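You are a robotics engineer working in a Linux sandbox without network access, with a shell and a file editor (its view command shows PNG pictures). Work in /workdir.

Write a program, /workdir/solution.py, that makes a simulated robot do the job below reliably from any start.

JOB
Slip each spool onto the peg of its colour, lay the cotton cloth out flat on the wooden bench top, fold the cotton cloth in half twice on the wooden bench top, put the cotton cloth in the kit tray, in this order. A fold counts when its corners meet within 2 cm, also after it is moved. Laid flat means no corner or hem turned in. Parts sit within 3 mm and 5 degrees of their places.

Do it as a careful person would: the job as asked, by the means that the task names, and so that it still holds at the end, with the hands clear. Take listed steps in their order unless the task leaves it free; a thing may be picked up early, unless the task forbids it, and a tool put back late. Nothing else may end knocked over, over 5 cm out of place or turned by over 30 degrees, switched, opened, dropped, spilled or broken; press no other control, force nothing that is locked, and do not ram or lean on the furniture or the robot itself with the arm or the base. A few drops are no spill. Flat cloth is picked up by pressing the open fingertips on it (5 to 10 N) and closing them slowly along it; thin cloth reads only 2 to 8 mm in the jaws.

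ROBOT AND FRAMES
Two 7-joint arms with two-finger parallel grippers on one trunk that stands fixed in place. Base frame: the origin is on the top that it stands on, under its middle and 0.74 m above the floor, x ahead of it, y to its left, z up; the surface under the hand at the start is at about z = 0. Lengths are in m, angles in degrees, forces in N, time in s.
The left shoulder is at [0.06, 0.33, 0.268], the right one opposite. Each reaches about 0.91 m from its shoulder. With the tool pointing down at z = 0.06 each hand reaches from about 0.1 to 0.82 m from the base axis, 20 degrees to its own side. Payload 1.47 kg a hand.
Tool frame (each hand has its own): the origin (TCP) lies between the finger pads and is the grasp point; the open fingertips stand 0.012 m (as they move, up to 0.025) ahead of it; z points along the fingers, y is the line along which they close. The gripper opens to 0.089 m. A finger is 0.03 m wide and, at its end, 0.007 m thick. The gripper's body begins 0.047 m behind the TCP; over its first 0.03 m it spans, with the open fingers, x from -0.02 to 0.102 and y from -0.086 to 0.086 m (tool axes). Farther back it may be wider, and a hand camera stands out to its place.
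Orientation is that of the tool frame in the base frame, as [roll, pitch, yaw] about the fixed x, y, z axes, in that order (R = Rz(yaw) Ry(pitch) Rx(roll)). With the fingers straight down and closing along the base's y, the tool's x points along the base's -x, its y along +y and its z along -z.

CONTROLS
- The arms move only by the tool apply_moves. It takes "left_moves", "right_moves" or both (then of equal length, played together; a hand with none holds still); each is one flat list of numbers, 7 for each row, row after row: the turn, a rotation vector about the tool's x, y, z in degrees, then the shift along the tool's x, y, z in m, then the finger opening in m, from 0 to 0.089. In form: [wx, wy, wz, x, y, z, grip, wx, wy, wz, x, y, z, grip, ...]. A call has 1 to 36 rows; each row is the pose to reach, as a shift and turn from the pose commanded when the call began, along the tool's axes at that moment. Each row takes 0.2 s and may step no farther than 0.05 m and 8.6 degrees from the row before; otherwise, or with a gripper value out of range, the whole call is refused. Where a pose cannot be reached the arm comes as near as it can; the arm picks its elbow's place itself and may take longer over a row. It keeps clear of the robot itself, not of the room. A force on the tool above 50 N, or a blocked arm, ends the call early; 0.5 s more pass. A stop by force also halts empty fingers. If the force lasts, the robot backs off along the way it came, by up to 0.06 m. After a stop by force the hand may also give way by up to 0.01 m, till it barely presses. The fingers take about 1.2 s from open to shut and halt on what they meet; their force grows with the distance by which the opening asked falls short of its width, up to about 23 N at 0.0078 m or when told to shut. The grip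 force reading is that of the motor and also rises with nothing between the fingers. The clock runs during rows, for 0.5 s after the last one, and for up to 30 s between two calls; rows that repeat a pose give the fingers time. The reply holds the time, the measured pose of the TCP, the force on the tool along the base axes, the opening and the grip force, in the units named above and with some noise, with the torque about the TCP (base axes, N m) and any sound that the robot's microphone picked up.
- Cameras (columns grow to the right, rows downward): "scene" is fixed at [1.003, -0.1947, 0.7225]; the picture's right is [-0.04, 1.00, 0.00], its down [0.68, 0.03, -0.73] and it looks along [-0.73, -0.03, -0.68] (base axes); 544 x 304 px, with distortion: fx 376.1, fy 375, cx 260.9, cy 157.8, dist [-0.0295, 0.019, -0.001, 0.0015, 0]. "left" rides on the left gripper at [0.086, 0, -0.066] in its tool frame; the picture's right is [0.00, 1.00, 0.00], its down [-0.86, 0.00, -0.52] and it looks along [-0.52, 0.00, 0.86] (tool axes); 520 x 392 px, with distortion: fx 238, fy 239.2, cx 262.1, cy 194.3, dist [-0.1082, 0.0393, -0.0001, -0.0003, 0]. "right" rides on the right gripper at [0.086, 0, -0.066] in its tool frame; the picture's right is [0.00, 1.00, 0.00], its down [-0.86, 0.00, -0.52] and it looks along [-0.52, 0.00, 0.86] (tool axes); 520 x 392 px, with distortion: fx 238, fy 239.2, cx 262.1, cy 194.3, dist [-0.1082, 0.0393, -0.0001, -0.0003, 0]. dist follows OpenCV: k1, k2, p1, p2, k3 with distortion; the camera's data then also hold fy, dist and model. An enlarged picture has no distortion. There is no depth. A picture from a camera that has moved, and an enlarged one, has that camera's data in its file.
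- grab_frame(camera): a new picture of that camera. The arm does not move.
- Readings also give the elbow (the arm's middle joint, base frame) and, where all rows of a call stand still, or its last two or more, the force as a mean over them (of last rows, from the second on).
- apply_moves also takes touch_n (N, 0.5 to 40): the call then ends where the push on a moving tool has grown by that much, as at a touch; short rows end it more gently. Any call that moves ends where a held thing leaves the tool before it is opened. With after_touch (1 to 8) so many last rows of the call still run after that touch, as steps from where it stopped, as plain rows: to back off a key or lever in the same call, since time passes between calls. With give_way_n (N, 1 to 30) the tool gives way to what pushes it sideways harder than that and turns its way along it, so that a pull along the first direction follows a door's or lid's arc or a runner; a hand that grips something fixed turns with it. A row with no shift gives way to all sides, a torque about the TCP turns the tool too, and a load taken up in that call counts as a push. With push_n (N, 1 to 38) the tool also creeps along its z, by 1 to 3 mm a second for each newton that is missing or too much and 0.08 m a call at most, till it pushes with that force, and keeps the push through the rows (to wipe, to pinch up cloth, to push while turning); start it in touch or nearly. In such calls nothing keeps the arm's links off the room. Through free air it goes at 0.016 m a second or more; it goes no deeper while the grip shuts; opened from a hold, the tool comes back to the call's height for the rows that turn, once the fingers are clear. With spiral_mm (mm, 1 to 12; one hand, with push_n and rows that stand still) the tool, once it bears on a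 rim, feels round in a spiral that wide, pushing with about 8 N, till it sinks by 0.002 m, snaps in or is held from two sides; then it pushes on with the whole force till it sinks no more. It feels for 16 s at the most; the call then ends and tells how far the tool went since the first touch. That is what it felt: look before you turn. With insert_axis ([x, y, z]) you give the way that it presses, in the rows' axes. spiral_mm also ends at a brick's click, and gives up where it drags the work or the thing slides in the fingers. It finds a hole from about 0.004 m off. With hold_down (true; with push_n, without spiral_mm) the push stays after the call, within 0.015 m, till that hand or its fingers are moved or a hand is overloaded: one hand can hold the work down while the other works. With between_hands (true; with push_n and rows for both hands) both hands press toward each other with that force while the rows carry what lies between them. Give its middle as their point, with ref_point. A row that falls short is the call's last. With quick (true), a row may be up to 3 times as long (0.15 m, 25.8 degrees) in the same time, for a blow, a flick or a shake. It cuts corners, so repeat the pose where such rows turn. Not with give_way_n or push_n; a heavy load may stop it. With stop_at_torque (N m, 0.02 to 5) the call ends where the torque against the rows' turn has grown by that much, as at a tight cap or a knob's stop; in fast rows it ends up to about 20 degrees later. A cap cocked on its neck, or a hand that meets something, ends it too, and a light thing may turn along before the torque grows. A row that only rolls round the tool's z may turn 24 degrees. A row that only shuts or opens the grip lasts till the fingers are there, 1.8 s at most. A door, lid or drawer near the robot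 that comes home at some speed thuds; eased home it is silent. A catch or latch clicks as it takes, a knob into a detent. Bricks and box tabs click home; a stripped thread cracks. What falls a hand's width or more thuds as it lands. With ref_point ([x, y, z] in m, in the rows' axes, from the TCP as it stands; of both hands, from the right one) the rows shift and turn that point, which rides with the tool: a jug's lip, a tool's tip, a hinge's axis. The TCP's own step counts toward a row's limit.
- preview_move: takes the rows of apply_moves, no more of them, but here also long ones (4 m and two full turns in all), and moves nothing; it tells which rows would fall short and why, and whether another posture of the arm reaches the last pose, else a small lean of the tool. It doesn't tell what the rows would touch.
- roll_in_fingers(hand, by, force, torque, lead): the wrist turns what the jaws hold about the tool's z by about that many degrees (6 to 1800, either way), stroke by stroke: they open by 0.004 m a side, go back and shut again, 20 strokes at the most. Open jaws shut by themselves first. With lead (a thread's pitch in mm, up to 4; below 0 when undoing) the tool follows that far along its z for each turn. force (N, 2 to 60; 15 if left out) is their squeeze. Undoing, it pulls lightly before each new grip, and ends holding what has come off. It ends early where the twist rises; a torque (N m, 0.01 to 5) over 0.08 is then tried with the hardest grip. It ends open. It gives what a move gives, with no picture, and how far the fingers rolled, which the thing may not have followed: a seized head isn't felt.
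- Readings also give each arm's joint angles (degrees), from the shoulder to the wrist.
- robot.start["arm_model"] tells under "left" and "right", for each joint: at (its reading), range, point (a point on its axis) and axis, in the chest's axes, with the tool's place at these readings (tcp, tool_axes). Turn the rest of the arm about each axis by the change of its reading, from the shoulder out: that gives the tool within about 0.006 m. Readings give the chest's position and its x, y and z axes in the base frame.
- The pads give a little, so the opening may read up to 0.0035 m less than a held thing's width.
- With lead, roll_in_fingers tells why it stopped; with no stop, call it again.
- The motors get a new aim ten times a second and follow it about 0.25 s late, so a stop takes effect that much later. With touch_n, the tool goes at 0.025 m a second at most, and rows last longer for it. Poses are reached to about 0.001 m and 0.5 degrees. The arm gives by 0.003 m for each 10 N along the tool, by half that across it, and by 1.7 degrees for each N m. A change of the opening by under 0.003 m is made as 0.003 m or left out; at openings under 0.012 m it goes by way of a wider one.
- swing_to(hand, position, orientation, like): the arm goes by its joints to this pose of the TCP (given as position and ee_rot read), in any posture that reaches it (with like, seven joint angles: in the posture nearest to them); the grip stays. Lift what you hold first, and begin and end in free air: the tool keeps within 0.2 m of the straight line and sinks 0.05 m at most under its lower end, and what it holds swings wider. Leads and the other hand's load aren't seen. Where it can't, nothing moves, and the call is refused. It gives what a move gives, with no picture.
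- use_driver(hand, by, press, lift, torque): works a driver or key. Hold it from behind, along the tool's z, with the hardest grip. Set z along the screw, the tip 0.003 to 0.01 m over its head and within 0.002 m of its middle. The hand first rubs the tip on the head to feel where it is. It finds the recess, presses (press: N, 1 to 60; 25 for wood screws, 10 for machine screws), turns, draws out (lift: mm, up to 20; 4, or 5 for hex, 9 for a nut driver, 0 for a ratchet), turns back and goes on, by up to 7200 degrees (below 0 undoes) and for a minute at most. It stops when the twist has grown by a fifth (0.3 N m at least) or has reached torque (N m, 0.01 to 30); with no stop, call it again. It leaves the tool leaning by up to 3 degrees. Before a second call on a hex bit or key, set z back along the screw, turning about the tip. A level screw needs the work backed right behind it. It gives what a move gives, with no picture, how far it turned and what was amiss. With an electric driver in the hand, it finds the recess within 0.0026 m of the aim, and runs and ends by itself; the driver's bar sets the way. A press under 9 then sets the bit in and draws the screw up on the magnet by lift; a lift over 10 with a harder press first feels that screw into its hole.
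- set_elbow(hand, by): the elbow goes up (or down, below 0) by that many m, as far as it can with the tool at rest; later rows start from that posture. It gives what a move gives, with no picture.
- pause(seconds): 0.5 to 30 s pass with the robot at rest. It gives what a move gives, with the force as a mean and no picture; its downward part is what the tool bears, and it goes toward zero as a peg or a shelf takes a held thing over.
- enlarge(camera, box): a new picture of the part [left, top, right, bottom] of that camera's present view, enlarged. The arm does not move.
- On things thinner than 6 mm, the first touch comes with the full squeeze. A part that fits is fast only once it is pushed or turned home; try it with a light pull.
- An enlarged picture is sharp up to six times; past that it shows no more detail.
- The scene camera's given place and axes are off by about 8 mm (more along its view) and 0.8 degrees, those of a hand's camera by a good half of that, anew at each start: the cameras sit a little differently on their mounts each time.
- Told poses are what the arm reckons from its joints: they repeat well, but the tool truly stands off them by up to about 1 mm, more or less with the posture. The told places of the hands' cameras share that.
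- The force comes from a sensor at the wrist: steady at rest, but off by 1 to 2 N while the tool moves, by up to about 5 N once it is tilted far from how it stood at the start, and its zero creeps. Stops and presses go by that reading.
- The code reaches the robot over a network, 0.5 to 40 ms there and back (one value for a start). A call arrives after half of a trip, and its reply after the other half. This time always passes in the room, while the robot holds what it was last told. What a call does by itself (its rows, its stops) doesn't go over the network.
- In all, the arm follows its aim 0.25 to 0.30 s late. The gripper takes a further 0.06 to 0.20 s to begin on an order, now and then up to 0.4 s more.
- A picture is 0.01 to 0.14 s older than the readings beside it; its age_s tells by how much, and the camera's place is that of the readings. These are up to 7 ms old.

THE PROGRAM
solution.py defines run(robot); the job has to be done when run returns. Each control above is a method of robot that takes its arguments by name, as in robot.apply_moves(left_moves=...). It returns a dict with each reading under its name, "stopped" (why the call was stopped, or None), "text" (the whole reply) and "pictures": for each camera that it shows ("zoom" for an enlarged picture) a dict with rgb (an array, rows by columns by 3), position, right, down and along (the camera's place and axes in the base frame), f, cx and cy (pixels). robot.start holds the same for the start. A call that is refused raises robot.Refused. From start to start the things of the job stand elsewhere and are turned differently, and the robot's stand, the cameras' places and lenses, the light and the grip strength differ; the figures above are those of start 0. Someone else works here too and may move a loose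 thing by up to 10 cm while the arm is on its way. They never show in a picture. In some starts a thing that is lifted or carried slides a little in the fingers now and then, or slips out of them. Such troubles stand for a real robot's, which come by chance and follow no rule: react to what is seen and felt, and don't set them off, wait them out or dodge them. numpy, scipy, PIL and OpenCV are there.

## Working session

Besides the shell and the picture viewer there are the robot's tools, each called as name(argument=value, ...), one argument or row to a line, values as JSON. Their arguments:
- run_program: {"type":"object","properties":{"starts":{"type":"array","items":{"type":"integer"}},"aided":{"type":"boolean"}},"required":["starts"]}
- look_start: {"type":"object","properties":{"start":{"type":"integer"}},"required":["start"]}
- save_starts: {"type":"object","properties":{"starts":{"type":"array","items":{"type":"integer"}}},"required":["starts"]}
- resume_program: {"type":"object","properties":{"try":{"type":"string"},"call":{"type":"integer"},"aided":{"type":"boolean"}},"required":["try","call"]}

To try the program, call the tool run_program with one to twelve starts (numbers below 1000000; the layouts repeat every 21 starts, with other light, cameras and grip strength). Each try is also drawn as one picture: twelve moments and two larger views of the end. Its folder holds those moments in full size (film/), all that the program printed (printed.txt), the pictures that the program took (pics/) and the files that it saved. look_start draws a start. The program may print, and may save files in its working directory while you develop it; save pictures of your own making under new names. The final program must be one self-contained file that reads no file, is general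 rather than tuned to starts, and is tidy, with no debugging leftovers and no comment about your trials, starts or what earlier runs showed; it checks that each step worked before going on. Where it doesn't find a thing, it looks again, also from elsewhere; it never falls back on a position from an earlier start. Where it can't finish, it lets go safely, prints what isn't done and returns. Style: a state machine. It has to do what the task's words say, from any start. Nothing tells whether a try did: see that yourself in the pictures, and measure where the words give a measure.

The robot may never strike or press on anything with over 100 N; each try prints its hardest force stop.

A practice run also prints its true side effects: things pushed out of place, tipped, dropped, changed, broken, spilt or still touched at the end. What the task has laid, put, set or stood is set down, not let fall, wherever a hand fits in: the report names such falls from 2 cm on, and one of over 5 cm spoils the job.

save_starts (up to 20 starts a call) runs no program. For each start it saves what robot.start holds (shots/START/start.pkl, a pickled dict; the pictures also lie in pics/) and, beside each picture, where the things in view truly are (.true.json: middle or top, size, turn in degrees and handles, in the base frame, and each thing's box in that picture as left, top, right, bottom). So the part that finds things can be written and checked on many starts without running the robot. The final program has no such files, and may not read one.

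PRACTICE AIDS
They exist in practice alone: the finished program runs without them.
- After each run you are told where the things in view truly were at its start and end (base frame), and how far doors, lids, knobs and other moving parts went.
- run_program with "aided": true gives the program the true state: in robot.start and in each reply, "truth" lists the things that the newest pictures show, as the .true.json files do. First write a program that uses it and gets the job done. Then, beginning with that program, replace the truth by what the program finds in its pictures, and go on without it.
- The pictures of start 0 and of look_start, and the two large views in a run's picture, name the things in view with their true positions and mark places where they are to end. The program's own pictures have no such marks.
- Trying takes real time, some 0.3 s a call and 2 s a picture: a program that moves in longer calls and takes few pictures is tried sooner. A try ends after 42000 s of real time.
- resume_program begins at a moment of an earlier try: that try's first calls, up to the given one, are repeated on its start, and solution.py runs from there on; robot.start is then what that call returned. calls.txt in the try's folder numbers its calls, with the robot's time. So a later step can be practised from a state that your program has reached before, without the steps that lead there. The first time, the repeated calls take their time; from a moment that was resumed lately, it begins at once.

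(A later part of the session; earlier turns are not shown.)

```bash
cd /workdir; cat src/d_outline.py src/e_bench.py src/f_spools.py
```

```text
# ---------------------------------------------------------------- finding the cloth

BLUE = (-0.35, 0.62)
SIZE = 0.355

Corner = collections.namedtuple('Corner', 'place index inward onward clean')
Corner.__doc__ = """A point of the outline, with the directions of the outline before and after it, both leading away from it."""


def fit_line(points):
    """A point and a direction; strays count little."""
    line = cv2.fitLine((points * 1000).astype(np.float32), cv2.DIST_FAIR, 1.0, 0.01, 0.01).ravel().astype(float)
    return line[2:] / 1000, line[:2] * np.sign(line[:2] @ (points[-1] - points[0]) + 1e-12)


def crossing(first, second):
    (a, u), (b, v) = first, second
    return a + u * ((b - a) @ perp(v)) / (u @ perp(v))


def cloth_mask(chart, view):
    """Where blue cloth and its white stripes are, and where the picture shows nothing of the bench.

    Glaring wood looks white too, so glare counts as cloth only where other cloth lies around it.
    """
    rgb, inside = view.sample(chart.points, 0.003)
    rgb = blur(rgb, 0.6)
    red, blue = np.moveaxis(tint(rgb), -1, 0)
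    dyed = cv2.morphologyEx(((blue - red > 0.68) & (red < -0.15) & (blue > 0.35)).astype(np.uint8), cv2.MORPH_OPEN, disc(1))
    black = cv2.morphologyEx(((rgb[..., 2] < 0.45) & (dyed == 0)).astype(np.uint8), cv2.MORPH_OPEN, disc(0.004 / chart.step))
    near = cv2.dilate(dyed, disc(0.014 / chart.step)) > 0
    mask = near & (blue - red > 0.3) & (red < -0.08) & (blue > 0.1) & (black == 0)
    sure = cv2.morphologyEx((mask & (rgb[..., 0] * view.wood[0] < 246)).astype(np.uint8), cv2.MORPH_OPEN, disc(1))
    mask &= cv2.morphologyEx(sure, cv2.MORPH_CLOSE, disc(0.018 / chart.step)) > 0
    return rgb, cv2.morphologyEx(mask.astype(np.uint8), cv2.MORPH_OPEN, disc(1)), ~inside | (black > 0)


class Cloth:
    """The cloth as seen from above: its outline (anticlockwise, a point each millimetre) and the run of its stripes."""

    def __init__(self, view, centre, half):
        self.view, self.chart = view, Chart(centre, half, max(0.001, half / 350))
        rgb, mask, hidden = cloth_mask(self.chart, view)
        contours = cv2.findContours(mask, cv2.RETR_EXTERNAL, cv2.CHAIN_APPROX_NONE)[0]
        contour = max(contours, key=cv2.contourArea, default=np.zeros((1, 1, 2), np.int32))
        self.area = cv2.contourArea(contour) * self.chart.step ** 2
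        if self.area < 0.001:
            raise Trouble('the cloth is not in view')
        self.mask = cv2.drawContours(np.zeros_like(mask), [contour], -1, 1, -1)
        self.centre = self.chart.points[self.mask > 0].mean(0)
        line = ndimage.gaussian_filter1d(self.chart.place(contour[::-1, 0]), 1.2, axis=0, mode='wrap')
        run = np.r_[0, np.cumsum(np.linalg.norm(np.diff(line, axis=0), axis=1))]
        self.outline = np.array([np.interp(np.arange(0, run[-1], 0.001), run, axis) for axis in line.T]).T
        hidden = cv2.dilate(np.pad(hidden[1:-1, 1:-1], 1, constant_values=True).astype(np.uint8), disc(4))
        self.cut = self.chart.read(hidden, self.outline) > 0
        self.white = blur(np.log(rgb[..., 0] / rgb[..., 2]), 0.8)
        down, right = np.gradient(self.white)
        core = cv2.erode(self.mask, disc(0.0055 / self.chart.step))
        self.flow = np.array([down ** 2 - right ** 2, -2 * down * right, down ** 2 + right ** 2]) * core

    def along(self, first, last):
        return self.outline[np.arange(first, last, np.sign(last - first)) % len(self.outline)]

    def inner(self, inset):
        """The points of the cloth that are this far within its outline."""
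        return self.chart.points[cv2.erode(self.mask, disc(inset / self.chart.step)) > 0]

    def stripes(self, centre, radius):
        """The direction of the stripes near this place, and how well they agree on it (0 to 1)."""
        near = cv2.circle(np.zeros_like(self.mask), np.round(self.chart.pixel(centre)).astype(int), int(radius / self.chart.step), 1, -1)
        flow = self.flow[:, near > 0].sum(1)
        return towards(bearing(flow) / 2), np.hypot(*flow[:2]) / (flow[2] + 1e-9)

    def corners(self):
        """The points where the outline turns. A clean one is square, with straight edges and stripes along one of them."""
        before, after = (np.roll(self.outline, k, axis=0) - self.outline for k in (20, -20))
        angle = np.degrees(np.arctan2(after[:, 0] * before[:, 1] - after[:, 1] * before[:, 0], np.sum(after * before, axis=1))) % 360
        found = []
        for i in np.flatnonzero((angle < 140) & (angle == ndimage.minimum_filter1d(angle, 31, mode='wrap'))):
            if self.cut[np.arange(i - 25, i + 25) % len(self.cut)].any():
                continue
            arms = [self.along(i + 5 * way, i + 42 * way) for way in (-1, 1)]
            lines = [fit_line(arm) for arm in arms]
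            (_, inward), (_, onward) = lines
            crooked = max(np.std((arm - point) @ perp(way)) for arm, (point, way) in zip(arms, lines))
            run, even = self.stripes(self.outline[i] + 0.022 * (inward + onward), 0.02)
            askew = min(abs(run @ inward), abs(run @ onward))
            clean = even * np.exp(-(inward @ onward / 0.35) ** 2 - (crooked / 0.002) ** 2 - (askew / 0.35) ** 2)
            place = crossing(*lines) if clean > 0.4 else self.outline[i]
            found.append(Corner(place, i, inward, onward, float(clean)))
        return found

    def hems(self):
        """Pairs of corners that may end one hem, as (worth, first, second). Stripes meet a hem squarely or run along it."""
        count = len(self.outline)
        tangent = np.roll(self.outline, -5, axis=0) - np.roll(self.outline, 5, axis=0)
        doubled = 2 * np.arctan2(tangent[:, 1], tangent[:, 0])
        flow = [self.chart.read(blur(part, 0.005 / self.chart.step), self.outline) for part in self.flow]
        square = -(flow[0] * np.cos(doubled) + flow[1] * np.sin(doubled)) / (flow[2] + 1e-9)
        found, whole = [], SIZE * 1000
        for a, b in itertools.permutations(self.corners(), 2):
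            arc = np.arange(a.index, a.index + (b.index - a.index) % count) % count
            if dist(a.place, b.place) > 0.11:
                across = np.sum(square[arc]) / whole
                length = 0.6 * np.exp(-((len(arc) - whole) / 30) ** 2) - 0.6 * max(len(arc) - 380, 0) / 100
                found.append((a.clean + b.clean + max(1.3 * across, -across) + length, a, b))
        return found

    def frame(self):
        """The four straight edges nearest to the outline: their crossings (anticlockwise), and how far the outline falls short of each."""
        box = cv2.boxPoints(cv2.minAreaRect((self.outline * 1000).astype(np.float32))) / 1000
        nearest = sorted(np.linalg.norm(self.outline - corner, axis=1).argmin() for corner in box)
        lines = []
        for first, last in zip(nearest, nearest[1:] + [nearest[0] + len(self.outline)]):
            if last - first < 40:
                return None
            lines.append(fit_line(self.along(first + 10, last - 10)))
        if any(abs(lines[k - 1][1] @ lines[k][1]) > 0.5 for k in range(4)):
            return None
        corners = np.array([crossing(lines[k - 1], lines[k]) for k in range(4)])
        return corners, np.array([np.linalg.norm(self.outline - corner, axis=1).min() for corner in corners])

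    def flawed_hems(self):
        """The hems of a nearly flat cloth, as (worth, first, second): the more of their corners is missing, the more they are worth."""
        places, gaps = self.frame() or ([], [])
        corners = []
        for k, (place, gap) in enumerate(zip(places, gaps)):
            inward, onward = unit(places[k - 1] - place), unit(places[k - 3] - place)
            corners.append(Corner(place + 0.6 * gap * unit(inward + onward), k, inward, onward, 1.0))
        return [(60 * (gaps[k - 1] + gaps[k]), corners[k - 1], corners[k]) for k in range(len(corners))]

    def rectangle(self, short, long, fault, droop=0.0):
        """The corners (anticlockwise), if the outline keeps within `fault` of a rectangle whose sides lie in these ranges.

        An end that droops may make the sides look shorter.
        """
        frame = self.frame()
        if frame is None or self.cut.any():
            return None
        corners, gaps = frame
        sides = np.roll(corners, 1, axis=0) - corners
        lengths = np.sort(np.linalg.norm(sides, axis=1))
        fits = short[0] - droop <= lengths[0] and lengths[1] <= short[1] and long[0] - droop <= lengths[2] and lengths[3] <= long[1]
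        astray = np.min([np.abs((self.outline - corner) @ perp(unit(side))) for corner, side in zip(corners, sides)], axis=0)
        return corners if fits and max(gaps.max(), astray.max()) <= fault else None


def hanging_depth(view, left, right):
    """How far down the cloth hangs between these two fingertips."""
    places, step = np.linspace(left[:2], right[:2], 100), 0.003
    heights = np.arange(left[2], 0.0, -step)
    red, green, blue = np.moveaxis(blur(view.sample(np.broadcast_to(places, (len(heights), *places.shape)), heights[:, None])[0] * view.wood, 1), -1, 0)
    dyed = cv2.morphologyEx(((blue > 1.12 * red) & (blue > 1.06 * green)).astype(np.uint8), cv2.MORPH_CLOSE, disc(7))
    return step * np.median(dyed.sum(0))


# ---------------------------------------------------------------- the workplace

class Workplace:
    """The bench, the tray and the cloth as last seen, and the ways to look at them."""
    SURVEY = [(0.45, 0.4, 0.28, -70, 0), (0.45, 0.28, 0.4, 0, 12), (0.48, 0.18, 0.28, 70, 0), (0.5, 0.16, 0.17, 40, 0)]

    def __init__(self, rig):
        self.rig, self.eyes = rig, Eyes(rig)
        self.tray = self.cloth_at = None

    def tour(self, poses, aside=0.0):
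        """Pictures from both hands at each of these mirrored poses."""
        views = {hand: [] for hand in HANDS}
        for x, y, z, turn, lean in poses:
            if self.rig.reach({h: dict(p=[x + aside, (y + aside) * SIDE[h], z], yaw=180 + turn * SIDE[h], lean=(lean, 0), grip=OPEN, ease=True)
                               for h in HANDS}):
                for hand in HANDS:
                    views[hand].append(self.eyes.wide(hand))
        return views

    def survey(self, aside):
        """Finds the tray, the cloth and the edges of the bench, and how the hand cameras sit on their mounts."""
        views = self.tour(self.SURVEY, aside)
        self.tray = self._any_tray(views['left'] + views['right'])
        for hand in HANDS:
            chart = Chart([0.42, 0.3 * SIDE[hand]], [0.3, 0.55], 0.002)
            fix = calibrate(views[hand], chart, self.tray.distance(chart.points) > 0.03)
            if fix is None:
                raise Trouble(f'the {hand} camera sees too little bare wood')
            self.eyes.fix[hand] = fix
            views[hand] = [view.refixed(fix) for view in views[hand]]
        self.rig.front, self.rig.right_edge = bench_edges(views['right'], Chart([0.5, -0.5], [0.25, 0.5], 0.002))
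        self.cloth_at = self._any_cloth(views['right'] + views['left'])

    def _any_tray(self, views):
        """The tray from these views, or else from a better look at where they show its coloured discs."""
        def better():
            discs = [point for view in views for point, _ in find_discs(view, view.middle(), 0.35)]
            for turn in (0, 35, -35) if discs else ():
                yield self.look(np.median(discs, axis=0), 0.3, turn=turn)

        for view in itertools.chain(sorted(views, key=lambda view: -view.position[2])[:4], better()):
            tray = find_tray(view, view.middle(), 0.35, self.tray)
            if tray:
                return tray
        raise Trouble('the tray is not in view')

    def _any_cloth(self, views):
        seen = []
        for view in views:
            with contextlib.suppress(Trouble):
                seen.append(Cloth(view, view.middle(), 0.5))
        if not seen:
            raise Trouble('the cloth is not in view')
        return max(seen, key=lambda cloth: cloth.area).centre

    def feel_front(self):
        """Finds the front edge of the bench exactly, by touching it lightly with shut fingers."""
        rig = self.rig
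        above = dict(tip=[rig.front + 0.04, -0.3, 0.06], yaw=180, lean=(6, 0), grip=0.0)
        down = {'right': at_height(above, -0.015, step=0.006)}
        if not self.alone('right', above, down):
            raise Trouble('the front edge is out of reach')
        rig.go(down, touch_n=4)
        touched = rig.move({'right': dict(by=[-0.05, 0, 0], step=0.004)}, touch_n=3)
        x, _, z = rig.position('right')
        rig.go({'right': [dict(by=[0.02, 0, 0]), dict(z=0.1)]})
        felt = x - z * np.tan(np.radians(6)) - 0.0185
        if not touched or abs(felt - rig.front) > 0.012:
            rig.front = (rig.front + felt) / 2
            raise Trouble('the front edge is not where it was seen')
        rig.front = felt

    def room(self, points):
        """How far these points are from the tray, the robot's feet and the right edge of the bench."""
        posts = [np.linalg.norm(points - post, axis=-1) - 0.075 for post in [arm.base for arm in self.rig.arm.values()] + [(0, 0)]]
        return np.min([points[..., 1] - self.rig.right_edge, self.tray.distance(points), *posts], axis=0)

    def lanes(self, depth, half, wanted=-0.06):
        """Values of y at which the bench is free for `half` to each side and for `depth` from its front edge, the best first."""
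        lane = Chart([self.rig.front - depth / 2, 0], [depth / 2, half], 0.01).points
        rooms = {y: self.room(lane + [0, y]).min() for y in np.arange(-0.6, 0.1, 0.015)}
        free = [y for y, room in rooms.items() if room > 0.004]
        if not free:
            raise Trouble('there is no room for the cloth on the bench')
        return sorted(free, key=lambda y: abs(y - wanted) + 2 * max(0.035 - rooms[y], 0))

    def strain(self, hand, point, near, far):
        """How far this point is outside the ring in which the hand works easily."""
        radius = dist(point, self.rig.arm[hand].base)
        return max(near - radius, 0) + max(radius - far, 0)

    def parked(self, hand, azimuth=5):
        heading = SIDE[hand] * azimuth
        return dict(p=[*(self.rig.arm[hand].base + 0.42 * towards(heading)), 0.27], yaw=heading + 180, grip=OPEN)

    def alone(self, hand, way, *stages):
        """Takes one hand to this waypoint and parks the other clear of it and of the stages after it. Returns whether it did."""
        return any(self.rig.reach({hand: way, OTHER[hand]: self.parked(OTHER[hand], azimuth)}, *stages) for azimuth in (5, 30, 55))

    def look(self, centre, half, heading=None, turn=0, hand=None, grip=OPEN):
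        """A picture from above of what lies within `half` of this place, square to `heading` if that is given."""
        hands = [hand] if hand else HANDS if centre[1] > 0.05 else HANDS[::-1]
        height = np.clip(half / 0.46, 0.25, 0.53)
        for hand, shift in itertools.product(hands, (0, 0.04, -0.04, 0.08, -0.08, 0.12, -0.12, 0.16, -0.16, 0.2, -0.2, 0.25, -0.25)):
            yaw = self.rig.arm[hand].azimuth(centre) + 180 + turn
            if heading is not None:
                yaw += (heading - yaw + 45) % 90 - 45
            lean = (np.degrees(np.arctan2(shift, height)) - 17) * towards(yaw)
            tcp = [*(centre - shift * towards(yaw)), height] - tool_axes(yaw, *lean) @ self.eyes.mount[hand].position
            if self.alone(hand, dict(p=tcp, yaw=yaw, lean=lean, grip=grip)):
                return self.eyes.close(hand, centre, half)
        raise Trouble('no place to look from')

    def see_tray(self, hand=None, grip=OPEN, wide=False):
        for half, turn in ((0.3 if wide else 0.2, 0), (0.3, 35), (0.3, -35)):
            view = self.look(self.tray.centre, half, turn=turn, hand=hand, grip=grip)
            tray = find_tray(view, self.tray.centre, half + 0.05, self.tray)
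            if tray:
                self.tray = tray
                return view
        raise Trouble('the tray is not in view')

    def mind_tray(self):
        """Keeps the hands clear of the tray and its spools, wherever the parked left hand now sees them."""
        view = self.eyes.wide('left')
        self.tray = find_tray(view, self.tray.centre, 0.3, self.tray) or self.tray
        self.rig.things = np.vstack([Rig.POLE, self.tray.rim_balls(), self.tray.spool_balls()])

    def see_cloth(self, half=0.25, heading=None):
        """The cloth from above; where a part of it is out of sight, from elsewhere too."""
        seen = []
        for turn in (0, 0, 40, -40):
            try:
                seen.append(Cloth(self.look(self.cloth_at, half, heading, turn), self.cloth_at, half + 0.1))
            except Trouble:
                self.cloth_at, heading = self._any_cloth(sum(self.tour(self.SURVEY[:3]).values(), [])), None
                continue
            self.cloth_at, half, heading = seen[-1].centre, min(half + 0.06, 0.3), None
            if not seen[-1].cut.any():
                return seen[-1]
        if not seen:
            raise Trouble('the cloth is not in view')
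        return max(seen, key=lambda cloth: cloth.area)


# ---------------------------------------------------------------- putting spools on pegs

class Spools:
    """Heights here are those of the middle of the finger pads."""
    LOOK, CARRY, OVER_PEG, HOLD = 0.135, 0.104, 0.09, 0.04
    SEATED = 0.06
    JAWS = 0.056
    TILTS = range(0, 33, 4)
    TIP_UP = 76

    def __init__(self, rig, place):
        self.rig, self.place, self.eyes = rig, place, place.eyes
        self.hand = min(HANDS, key=lambda h: dist(rig.arm[h].base, place.tray.centre))

    def way(self, spot, z, tilt, **more):
        """The pads over this spot, with the fingers tilted towards the arm's base."""
        azimuth = self.rig.arm[self.hand].azimuth(spot)
        lean = -tilt * towards(azimuth)
        return dict(p=[*spot, z] - 0.012 * tool_axes(azimuth + 180, *lean)[:, 2], yaw=azimuth + 180, lean=lean, **more)

    def height(self):
        return self.rig.position(self.hand)[2] + 0.012 * self.rig.axes(self.hand)[2, 2]

    def tilt_for(self, *spots):
        """The least tilt with which the hand can go down at each of these spots in turn."""
        for tilt in self.TILTS:
            if self.rig.can({self.hand: [self.way(spot, z, tilt) for spot in spots for z in (self.CARRY, self.HOLD, self.CARRY + 0.01)]}):
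                return tilt
        raise Trouble('a spool or its peg is out of reach')

    def holds(self):
        return self.rig.grip[self.hand] < 0.01 and 0.026 < self.rig.width(self.hand) < 0.04

    def mount(self, spot):
        """Takes the spool that stands at about this spot to the peg of its colour."""
        rig, hand = self.rig, self.hand
        if not any(self.place.alone(hand, self.way(spot, self.LOOK, tilt, grip=self.JAWS)) for tilt in self.TILTS):
            raise Trouble('a spool is out of reach')
        view = self.eyes.close(hand, spot, 0.035, (TRAY_FLOOR, SPOOL_TOP))
        spot = min(find_spools(view, spot, 0.035), key=lambda seen: dist(seen, spot), default=None)
        colour = None if spot is None else twine_colour(view, spot)
        if colour is None:
            raise Trouble('the spool is not where it was')
        tilt = self.tilt_for(spot, self.place.tray.pegs[colour])
        rig.go({hand: [self.way(spot, self.CARRY, tilt), self.way(spot, 0.068, tilt, step=0.02)]})
        rig.go({hand: self.way(spot, self.HOLD, tilt, step=0.005)}, touch_n=7)
        rig.move({hand: dict(grip=0.0)})
        try:
            self.deliver(colour, tilt)
        except Trouble:
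            self.put_down(tilt)
            raise
        rig.move({hand: dict(grip=0.045)})
        rig.go({hand: dict(z=self.CARRY + 0.012)})

    def deliver(self, colour, tilt):
        rig, hand = self.rig, self.hand
        for _ in range(3):
            if not self.holds():
                raise Trouble('no spool in the fingers')
            peg = self.place.tray.pegs[colour]
            rig.go({hand: [dict(z=max(rig.position(hand)[2], self.CARRY + 0.012)), self.way(peg, self.CARRY, tilt)]})
            view = self.eyes.close(hand, peg, 0.04, (TRAY_FLOOR,))
            found = [seen for seen, own in find_discs(view, peg, 0.05) if own == colour]
            if not found:
                self.place.see_tray(hand, grip=0.0)
            elif self.slip_on(found[0], tilt):
                return
        raise Trouble('the spool does not go onto its peg')

    def slip_on(self, peg, tilt):
        rig, hand = self.rig, self.hand
        rig.go({hand: [self.way(peg, self.CARRY - 0.004, tilt), dict(rows=2)]})
        for force in (3, 9):
            if self.height() > self.SEATED:
                rig.move({hand: dict(z=0.05, step=0.004)}, touch_n=force)
        if self.height() > self.SEATED and self.holds():
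            rig.move({hand: dict(rows=4)}, push_n=8, spiral_mm=5, insert_axis=(-rig.axes(hand)[2]).tolist())
        if self.HOLD + 0.004 < self.height() < 0.079:
            rig.move({hand: dict(z=0.05, step=0.004)}, touch_n=6)
        return self.holds() and self.height() < self.SEATED

    def put_down(self, tilt):
        """Stands a spool that is still in the fingers on a free part of the tray's floor."""
        rig, hand, tray = self.rig, self.hand, self.place.tray
        if self.holds():
            spots = [tray.bay + 0.07 * (i * tray.along + j * tray.across) for i, j in itertools.product((-1, 0, 1), repeat=2)]
            spots.sort(key=lambda spot: -min([dist(spot, other) for other in tray.loose], default=0))
            for spot in spots:
                ways = [dict(z=max(rig.position(hand)[2], self.CARRY + 0.012)), self.way(spot, self.CARRY, tilt)]
                if rig.can({hand: ways}, {hand: dict(z=0.045)}):
                    rig.move({hand: ways})
                    break
            rig.move({hand: dict(z=0.045, step=0.005)}, touch_n=3)
        rig.move({hand: dict(grip=self.JAWS)})

    def stand_up(self, view, colour):
        """Takes a toppled spool round its twine, tips it upright by leaning the hand the other way, and stands it in the tray."""
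        tray = self.place.tray
        spot, _ = find_toppled(view, tray.centre, 0.3, colour, tray.pegs[colour])
        spot, axis = find_toppled(self.place.look(spot, 0.06), spot, 0.06, colour, tray.pegs[colour])
        with self.rig.minding(tray.spool_balls()):
            lean = self.take_toppled(spot, axis) or self.take_toppled(spot, axis + 90)
            if not lean:
                raise Trouble('the fingers did not get hold of the toppled spool')
            try:
                self.stand(self.TIP_UP - lean)
            except Trouble:
                self.put_down(0)
                raise

    def take_toppled(self, spot, axis):
        """Grips across this axis with the fingers leaning along it. Returns that lean if they hold the spool."""
        rig, hand = self.rig, self.hand
        for lean, yaw in itertools.product((28, 20, 14), (axis, axis + 180)):
            way = dict(tip=[*(spot + 0.005 * towards(yaw)), 0.011], yaw=yaw, lean=lean * towards(yaw), grip=self.JAWS, step=0.005)
            if self.place.alone(hand, at_height(way, 0.06), {hand: way}):
                rig.move({hand: way}, touch_n=4)
                rig.move({hand: dict(grip=0.0)})
                held = self.holds()
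                rig.go({hand: [dict(grip=0.0 if held else self.JAWS), dict(z=0.1, step=0.02)]})
                return lean if held else None
        raise Trouble('the toppled spool is out of reach')

    def stand(self, lean):
        rig, hand, bay = self.rig, self.hand, self.place.tray.bay
        for turn in (180, 135, -135, 90, -90, 45, -45, 25, -25):
            yaw = rig.arm[hand].azimuth(bay) + turn
            way = dict(tip=[*(bay - 0.04 * towards(yaw)), 0.01], yaw=yaw, lean=-lean * towards(yaw), step=0.004)
            off = {hand: [dict(grip=self.JAWS), dict(by=[*(0.03 * towards(yaw)), 0.045], step=0.015), dict(z=0.14)]}
            if self.place.alone(hand, at_height(way, 0.09), {hand: way}, off):
                rig.go({hand: at_height(way, 0.042, step=0.015)})
                rig.move({hand: way}, touch_n=3)
                rig.move({hand: dict(grip=self.JAWS)})
                return rig.go(off)
        raise Trouble('there is no way to stand the spool up')
```

```bash
cd /workdir; cat src/g_cloth.py
```

```text
# ---------------------------------------------------------------- laying the cloth flat

Grip = collections.namedtuple('Grip', 'cost way state')
Spot = collections.namedtuple('Spot', 'place outward deeper jaws')
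Spot.__doc__ = """Where to pinch, the heading from there out over the hem, the shift for a second try, and the opening of the fingers."""


def middle_of(pair):
    return (pair['left'] + pair['right']) / 2


def abreast(middle, heading, span, z, yaws, **more):
    """Waypoints for both hands, `span` apart along `heading` (from right to left); yaws count from that heading."""
    return {h: dict(p=[*(middle + SIDE[h] * towards(heading) * span / 2), z], yaw=heading + yaws[h], **more) for h in HANDS}


def in_turn(*steps):
    return {hand: [step[hand] for step in steps] for hand in steps[0]}


def both(*ways):
    return {hand: list(ways) for hand in HANDS}


class Fingers:
    """Pinching cloth up from the bench, sliding it along under pressed fingertips, and letting go of it."""
    JAWS = 0.05
    ONE_LAYER = 0.0014

    def __init__(self, rig, place):
        self.rig, self.place = rig, place

    def grips(self, hand, spot, closing, jaws=JAWS, skews=(0,)):
        """The ways to stand the open fingers on this spot, closing along this heading, each with its cost and the arm's state."""
        found, azimuth = [], self.rig.arm[hand].azimuth(spot)
        for side, skew, lean in itertools.product((90, -90), skews, (0, 12, -12, 24, -24)):
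            yaw = closing + side + skew
            way = dict(tip=[*(spot + 0.008 * np.sign(lean) * towards(yaw)), 0.008], yaw=yaw, lean=lean * towards(yaw), grip=jaws)
            pose = self.rig.pose_at(hand, way)
            q = self.rig.posture(hand, pose)
            if q is not None:
                found.append(Grip(abs(lean) / 12 + abs(skew) / 12 + abs(wrap(yaw - azimuth - 180)) / 200, way, (pose, q)))
        return found

    def stances(self, grips):
        """The safe ways to use one of these grips for each hand at once, the cheapest for each set of yaws."""
        rig, found = self.rig, set()
        for picks in sorted(itertools.product(*grips.values()), key=lambda picks: sum(grip.cost for grip in picks)):
            ways = {hand: grip.way for hand, grip in zip(grips, picks)}
            yaws = tuple(way['yaw'] for way in ways.values())
            if yaws not in found and rig.gap_in({hand: grip.state for hand, grip in zip(grips, picks)}) > -0.003:
                state = rig.stance(self.hover(ways))
                if state and rig.can(self.descent(ways), state=state):
                    found.add(yaws)
                    yield ways

    @staticmethod
    def hover(ways):
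        return {hand: at_height(way, 0.075, ease=True) for hand, way in ways.items()}

    @staticmethod
    def descent(ways):
        return {hand: [at_height(way, way['tip'][2] + 0.014), way] for hand, way in ways.items()}

    def pinch(self, ways, deeper):
        """From above these waypoints, pinches the cloth up. A hand that stays empty tries again, shifted by `deeper`."""
        rig = self.rig
        for _ in range(3):
            rig.go(self.descent(ways))
            rig.move({h: [dict(rows=5), dict(grip=0.0)] for h in ways}, push_n=7)
            if any(rig.width(h) > 0.018 for h in ways):
                rig.move({h: [dict(rows=2, grip=rig.width(h) * (rig.width(h) > 0.018)), dict(grip=0.0)] for h in ways}, push_n=7)
            rig.move({h: dict(by=[0, 0, 0.014], grip=0.0, rows=2) for h in ways})
            ways = {h: dict(way, tip=np.add(way['tip'], [*deeper[h], 0]), grip=way['grip'] + 0.006)
                    for h, way in ways.items() if rig.width(h) < self.ONE_LAYER}
            if not ways:
                return
            rig.move({h: [dict(grip=way['grip']), at_height(way, 0.03)] for h, way in ways.items()})
        raise Trouble('the fingers did not get hold of the cloth')

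    def carry(self, ways):
        self.rig.go(ways)
        if any(map(self.rig.empty, ways)):
            raise Trouble('the cloth slipped out of the fingers')

    def slide(self, ways, paths):
        """Presses the fingertips on the cloth at these waypoints and takes it along the paths. Returns whether they could."""
        rig, hover = self.rig, self.hover(ways)
        paths = {hand: [dict(rows=5), *path, dict(rows=2)] for hand, path in paths.items()}
        off = {hand: [dict(by=[0, 0, 0.02]), dict(z=0.11, ease=True)] for hand in ways}
        stages = self.descent(ways), paths, off
        if not (rig.reach(hover, *stages) if len(ways) == 2 else self.place.alone(*hover.popitem(), *stages)):
            return False
        rig.go(stages[0])
        rig.go(paths, push_n=5)
        rig.go(off)
        return True

    def let_go(self, home):
        """Lowers whatever cloth is still held onto the bench, opens the fingers and lifts the hands off."""
        rig = self.rig
        shut = [hand for hand in HANDS if rig.grip[hand] < 0.004]

        def attempt(*choices, **options):
            for ways in choices:
                with contextlib.suppress(Trouble):
                    return rig.move({hand: ways for hand in shut}, **options)

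        if shut:
            middle = np.mean([rig.position(hand) for hand in shut], axis=0)
            if middle[2] > 0.12:
                attempt(*([dict(by=[*(share * (home - middle[:2])), 0], ease=True), dict(z=0.08, ease=True)] for share in (1, 0.5, 0)))
            attempt(dict(z=0.036, step=0.005, ease=True), touch_n=5)
            rig.open(shut, 0.02)
            for hand in shut:
                with contextlib.suppress(Trouble):
                    rig.move({hand: dict(by=-0.04 * rig.axes(hand)[:, 2])})
        rig.rise(HANDS, 0.12)


class Spreading:
    """Hangs the cloth from the corners of a hem and draws it onto the bench till that hem is past the front edge.

    Let go there, the hem falls open by its own weight; then the cloth is slid back onto the bench.
    """
    TAUT = 0.327
    BEYOND = 0.023
    DEPTH = SIZE + 0.014
    THIN = 0.04

    def __init__(self, rig, place, fingers):
        self.rig, self.place, self.fingers = rig, place, fingers
        self.laid = self.drawn = False
        self.area, self.stale = 0.0, 0
        self.dice = np.random.default_rng(0)

    def lanes(self):
        return self.place.lanes(self.DEPTH, SIZE / 2)

    def home(self):
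        return np.array([self.rig.front - self.DEPTH / 2, self.lanes()[0]])

    def expect_layers(self):
        """After a fold that failed, the corners of the outline are several layers thick, so a fresh grip comes first."""
        self.area, self.stale = SIZE ** 2, 4

    @staticmethod
    def spot(corner, first):
        """The spot for the first or the second corner of a hem."""
        bisector, turn = bearing(corner.inward + corner.onward), 45 if first else -45
        inset = 0.014 if corner.clean > 0.4 else 0.022
        return Spot(corner.place + inset * towards(bisector - turn) + (Fingers.JAWS / 2 + 0.005) * towards(bisector + turn),
                    bisector + turn + 180, 0.005 * towards(bisector), Fingers.JAWS)

    def top_layer(self, cloth):
        """Two spots some way apart within the outline, for light pinches that take only what lies on top."""
        inner = cloth.inner(0.022)
        axis = np.linalg.eigh(np.cov(cloth.outline.T))[1][:, 1]
        for turn in (0, 40, -40) if len(inner) else ():
            along, aside = towards(bearing(axis) + turn), self.dice.uniform(-0.06, 0.06)
            places = [inner[np.linalg.norm(inner - cloth.centre - aside * perp(along) - k * along, axis=1).argmin()] for k in (-0.115, 0.115)]
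            yield [Spot(place, bearing(along) - 90, 0.004 * unit(cloth.centre - place), self.THIN) for place in places]

    def choices(self, cloth):
        """Pairs of spots to hang the cloth from, as (worth, first, second), the best first.

        A nearly flat cloth is taken by its worst corners. The longer it has not opened up, the more a fresh grip is worth.
        """
        def sideways(a, b):
            forward, sideward = perp(unit(a.place - b.place))
            return 0.3 * self.laid * (abs(sideward) - max(forward, 0))

        nearly = cloth.area > (0.85 if self.stale else 0.96) * SIZE ** 2
        hems = nearly and cloth.flawed_hems() or cloth.hems()
        pairs = [(worth + sideways(a, b), self.spot(a, True), self.spot(b, False)) for worth, a, b in hems]
        if self.stale and not nearly:
            pairs += [(1 + 0.6 * self.stale, *spots) for spots in self.top_layer(cloth)]
        return sorted((pair for pair in pairs if max(spot.place[0] for spot in pair[1:]) < self.rig.front - 0.005), key=lambda pair: -pair[0])

    def spread(self, cloth, skip):
        """Lays the cloth by the likeliest pair of spots; if both hands cannot get at it, draws one corner nearer."""
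        self.stale = 0 if cloth.area > self.area + 0.01 else self.stale + 1
        self.area = cloth.area
        pairs = self.choices(cloth)
        for worth, a, b in pairs[skip:7]:
            if self.drawn or self.laid or skip or worth > pairs[0][0] - 0.25:
                if dist(a.place, b.place) > 0.15 and any(self.lay_by(*share) for share in self.shares(a, b)):
                    self.stale = -1 if a.jaws == self.THIN else self.stale
                    return
        home, pulls = self.home(), []
        for _, a, b in sorted(cloth.hems(), key=lambda hem: -hem[0])[:1]:
            ends = self.shares(a, b)[0][1]
            for hand in sorted(HANDS, key=lambda h: -self.awkward(h, ends[h].place)):
                pulls.append((ends[hand], ends[hand] is a, home + [-0.02, 0.14 * SIDE[hand]]))
        pulls += [(corner, True, home) for corner in sorted(cloth.corners(), key=lambda corner: -corner.clean)]
        pulls.sort(key=lambda pull: unit(pull[2] - pull[0].place) @ unit(pull[0].place - cloth.centre) < -0.1)
        if not any(self.draw(*pull) for pull in pulls if pull[0].place[0] < self.rig.front):
            raise Trouble('no corner of the cloth is in reach')

    def awkward(self, hand, place):
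        return self.place.strain(hand, place, 0.26, 0.6) + self.place.strain(OTHER[hand], place, 0.28, np.inf)

    @staticmethod
    def shares(a, b):
        """The ways to share out the ends of a hem between the hands, each with the heading that the hem then faces."""
        leftwards = unit(b.place - a.place)[1]
        ways = [(leftwards + 0.35, 0, dict(left=b, right=a)), (-leftwards - 0.35, 180, dict(left=a, right=b))]
        return [way[1:] for way in sorted(ways, key=lambda way: -way[0]) if way[0] > -0.95]

    def hoist(self, ways, middle, span, yaws):
        """From these pinches up into the hang, turning the line between the hands on the way."""
        tips = {h: np.array(ways[h]['tip'][:2]) for h in HANDS}
        heading = 90 + wrap(bearing(tips['left'] - tips['right']) - 90)
        first, last = np.array([*middle_of(tips), heading, dist(*tips.values())]), np.array([*middle, 90, span])
        steps = [{h: dict(z=0.1, grip=0.0, ease=True) for h in HANDS}]
        for share in np.linspace(0, 1, 3 + int(abs(heading - 90) / 40))[1:]:
            x, y, turned, apart = first + share * (last - first)
            own = {h: yaws[h] - (1 - share) * wrap(yaws[h] + heading - ways[h]['yaw']) for h in HANDS}
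            steps.append(abreast(np.array([x, y]), turned, apart, 0.1 + 0.275 * share ** 0.6, own, lean=(0, 0), ease=True))
        return in_turn(*steps)

    def lay_by(self, facing, spots):
        """Lays the cloth by these two spots. Returns whether the hands could get at them.

        Only a cloth that hangs wide and long is let go past the edge: a bunched one could pull itself off the bench.
        """
        rig, fingers = self.rig, self.fingers
        span = np.clip(dist(spots['left'].place, spots['right'].place) - 0.008, 0.155, 0.29)
        grips = {h: fingers.grips(h, spot.place, spot.outward, spot.jaws, (0, 25, -25)) for h, spot in spots.items()}
        stretch = {'left': dict(by=[0, 0.345 - span, 0], ease=True)}
        off = both(dict(grip=0.03, rows=3), dict(by=[0.012, 0, 0.035], step=0.015), dict(z=0.11, ease=True))
        for ways, lane in ((ways, lane) for ways in itertools.islice(fingers.stances(grips), 14) for lane in self.lanes()[:7:3]):
            yaws = {h: ways[h]['yaw'] + facing - spots[h].outward - 90 for h in HANDS}
            hang = self.hoist(ways, [rig.front - 0.27, lane + (span - self.TAUT) / 2], span, yaws)
            stages = fingers.descent(ways), hang, stretch, self.lay_path(lane, yaws, self.TAUT, self.BEYOND), off
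            if rig.reach(fingers.hover(ways), *stages):
                break
        else:
            return False
        fingers.pinch(ways, {h: spot.deeper for h, spot in spots.items()})
        fingers.carry(hang)
        for force in (1.2, 2.5):
            if span < 0.3:
                rig.move({'left': dict(by=[0, 0.345 - span, 0], ease=True)}, touch_n=force)
                span = dist(rig.position('left'), rig.position('right'))
        depth = hanging_depth(self.place.eyes.scene(), *(rig.position(h) + fingertips(rig.pose(h)) for h in HANDS))
        ends = (self.BEYOND, -0.07) if depth > 0.25 and span > 0.26 else (-0.07, -0.12)
        paths = [self.lay_path(lane, yaws, span - 0.003, beyond, lean) for beyond in ends for lean in (22, 10)]
        fingers.carry(next((path for path in paths if rig.can(path, off)), paths[0]))
        rig.move(off)
        self.place.cloth_at, self.laid, self.drawn = np.array([rig.front - 0.15, lane]), True, False
        return True

    def lay_path(self, lane, yaws, span, beyond, lean=22):
        """From the hang down onto the bench, till the fingertips are this far beyond its front edge."""
        def at(x, z, lean, **more):
            return abreast(np.array([x, lane]), 90, span, z, yaws, lean=(lean, 0), ease=True, **more)

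        end = self.rig.front + beyond - 0.009
        start = max(end - 0.345, 0.285)
        return in_turn(at(start, 0.365, 0, step=0.025), at(start, 0.365, 0, rows=6), at(start + 0.02, 0.335, 0, step=0.02),
                       at(start + 0.07, 0.305, 0, step=0.025), at(end - 0.03, 0.075, lean, step=0.035), at(end, 0.032, lean, step=0.015))

    def draw(self, corner, first, target):
        """Draws a corner towards the target with one hand."""
        rig, fingers = self.rig, self.fingers
        inward = unit(corner.inward + corner.onward)
        spots = [self.spot(corner, first)[:2], self.spot(corner, not first)[:2], (corner.place + 0.03 * inward, bearing(inward) + 90)]
        t = unit(target - corner.place)
        end = corner.place + t * np.clip(0.6 * dist(target, corner.place), 0.1, 0.28)
        turn = np.clip(wrap(bearing(t) - bearing(-inward)), -50, 50)
        options = [(grip.cost + 0.5 * rank, hand, grip.way) for rank, spot in enumerate(spots) for hand in HANDS for grip in fingers.grips(hand, *spot)]
        for (_, hand, way), share in itertools.product(sorted(options, key=lambda option: option[0]), (1, 0)):
            yaw = way['yaw'] + share * turn
            path = {hand: [dict(z=0.07, grip=0.0, step=0.02, ease=True),
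                           dict(p=[*(end - 0.04 * t), 0.07], yaw=yaw, lean=(0, 0), step=0.025, ease=True),
                           dict(p=[*end, 0.031], step=0.02, ease=True)]}
            if self.place.alone(hand, fingers.hover({hand: way})[hand], fingers.descent({hand: way}), path):
                fingers.pinch({hand: way}, {hand: 0.005 * inward})
                rig.go(path)
                rig.move({hand: [dict(grip=0.025, rows=2), dict(z=0.11, ease=True)]})
                self.place.cloth_at, self.laid, self.drawn = (self.place.cloth_at + end) / 2, False, True
                return True
        return False

    def hauls(self, cloth):
        """How far each of the rear corners has to go back for the whole cloth to fit on the bench."""
        ahead = np.array([cloth.outline[np.argmax(cloth.outline @ [-1, SIDE[h]]), 0] for h in HANDS]) - self.rig.front + self.DEPTH
        return dict(zip(HANDS, ahead if np.ptp(ahead) < 0.04 else [ahead.mean()] * 2))

    def haul(self, cloth):
        """Slides a cloth that hangs over the front edge back onto the bench, by its rear corners."""
        rig, shifts = self.rig, self.hauls(cloth)
        extra = max(0.015 - min(shifts.values()), 0)
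        for inset, turn in itertools.product((0.025, 0.045), (0, 60, -60)):
            inner, ways, paths = cloth.inner(inset), {}, {}
            for h in HANDS if len(inner) else ():
                spot, by = inner[np.argmax(inner @ [-1, SIDE[h]])], [-shifts[h] - extra, 0.002 * SIDE[h]]
                yaw = rig.arm[h].azimuth(spot) + 180 + SIDE[h] * turn
                leans = [rig.arm[h].ease(np.array([*place, 0.03, yaw, 0, 0, 0]), 21)[4:6] for place in (spot, spot + by)]
                ways[h] = dict(tip=[*spot, 0.008], yaw=yaw, lean=max(leans, key=np.linalg.norm), grip=0.012)
                paths[h] = [dict(by=[*by, 0], step=0.008)]
            if ways and any(self.fingers.slide({h: ways[h] for h in hands}, {h: paths[h] for h in hands})
                            for hands in [HANDS] + [[h] for h in HANDS] * (inset > 0.03 and turn < 0)):
                self.place.cloth_at = self.place.cloth_at - [sum(shifts.values()) / 4, 0]
                return
        raise Trouble('the rear of the cloth is out of reach')
```

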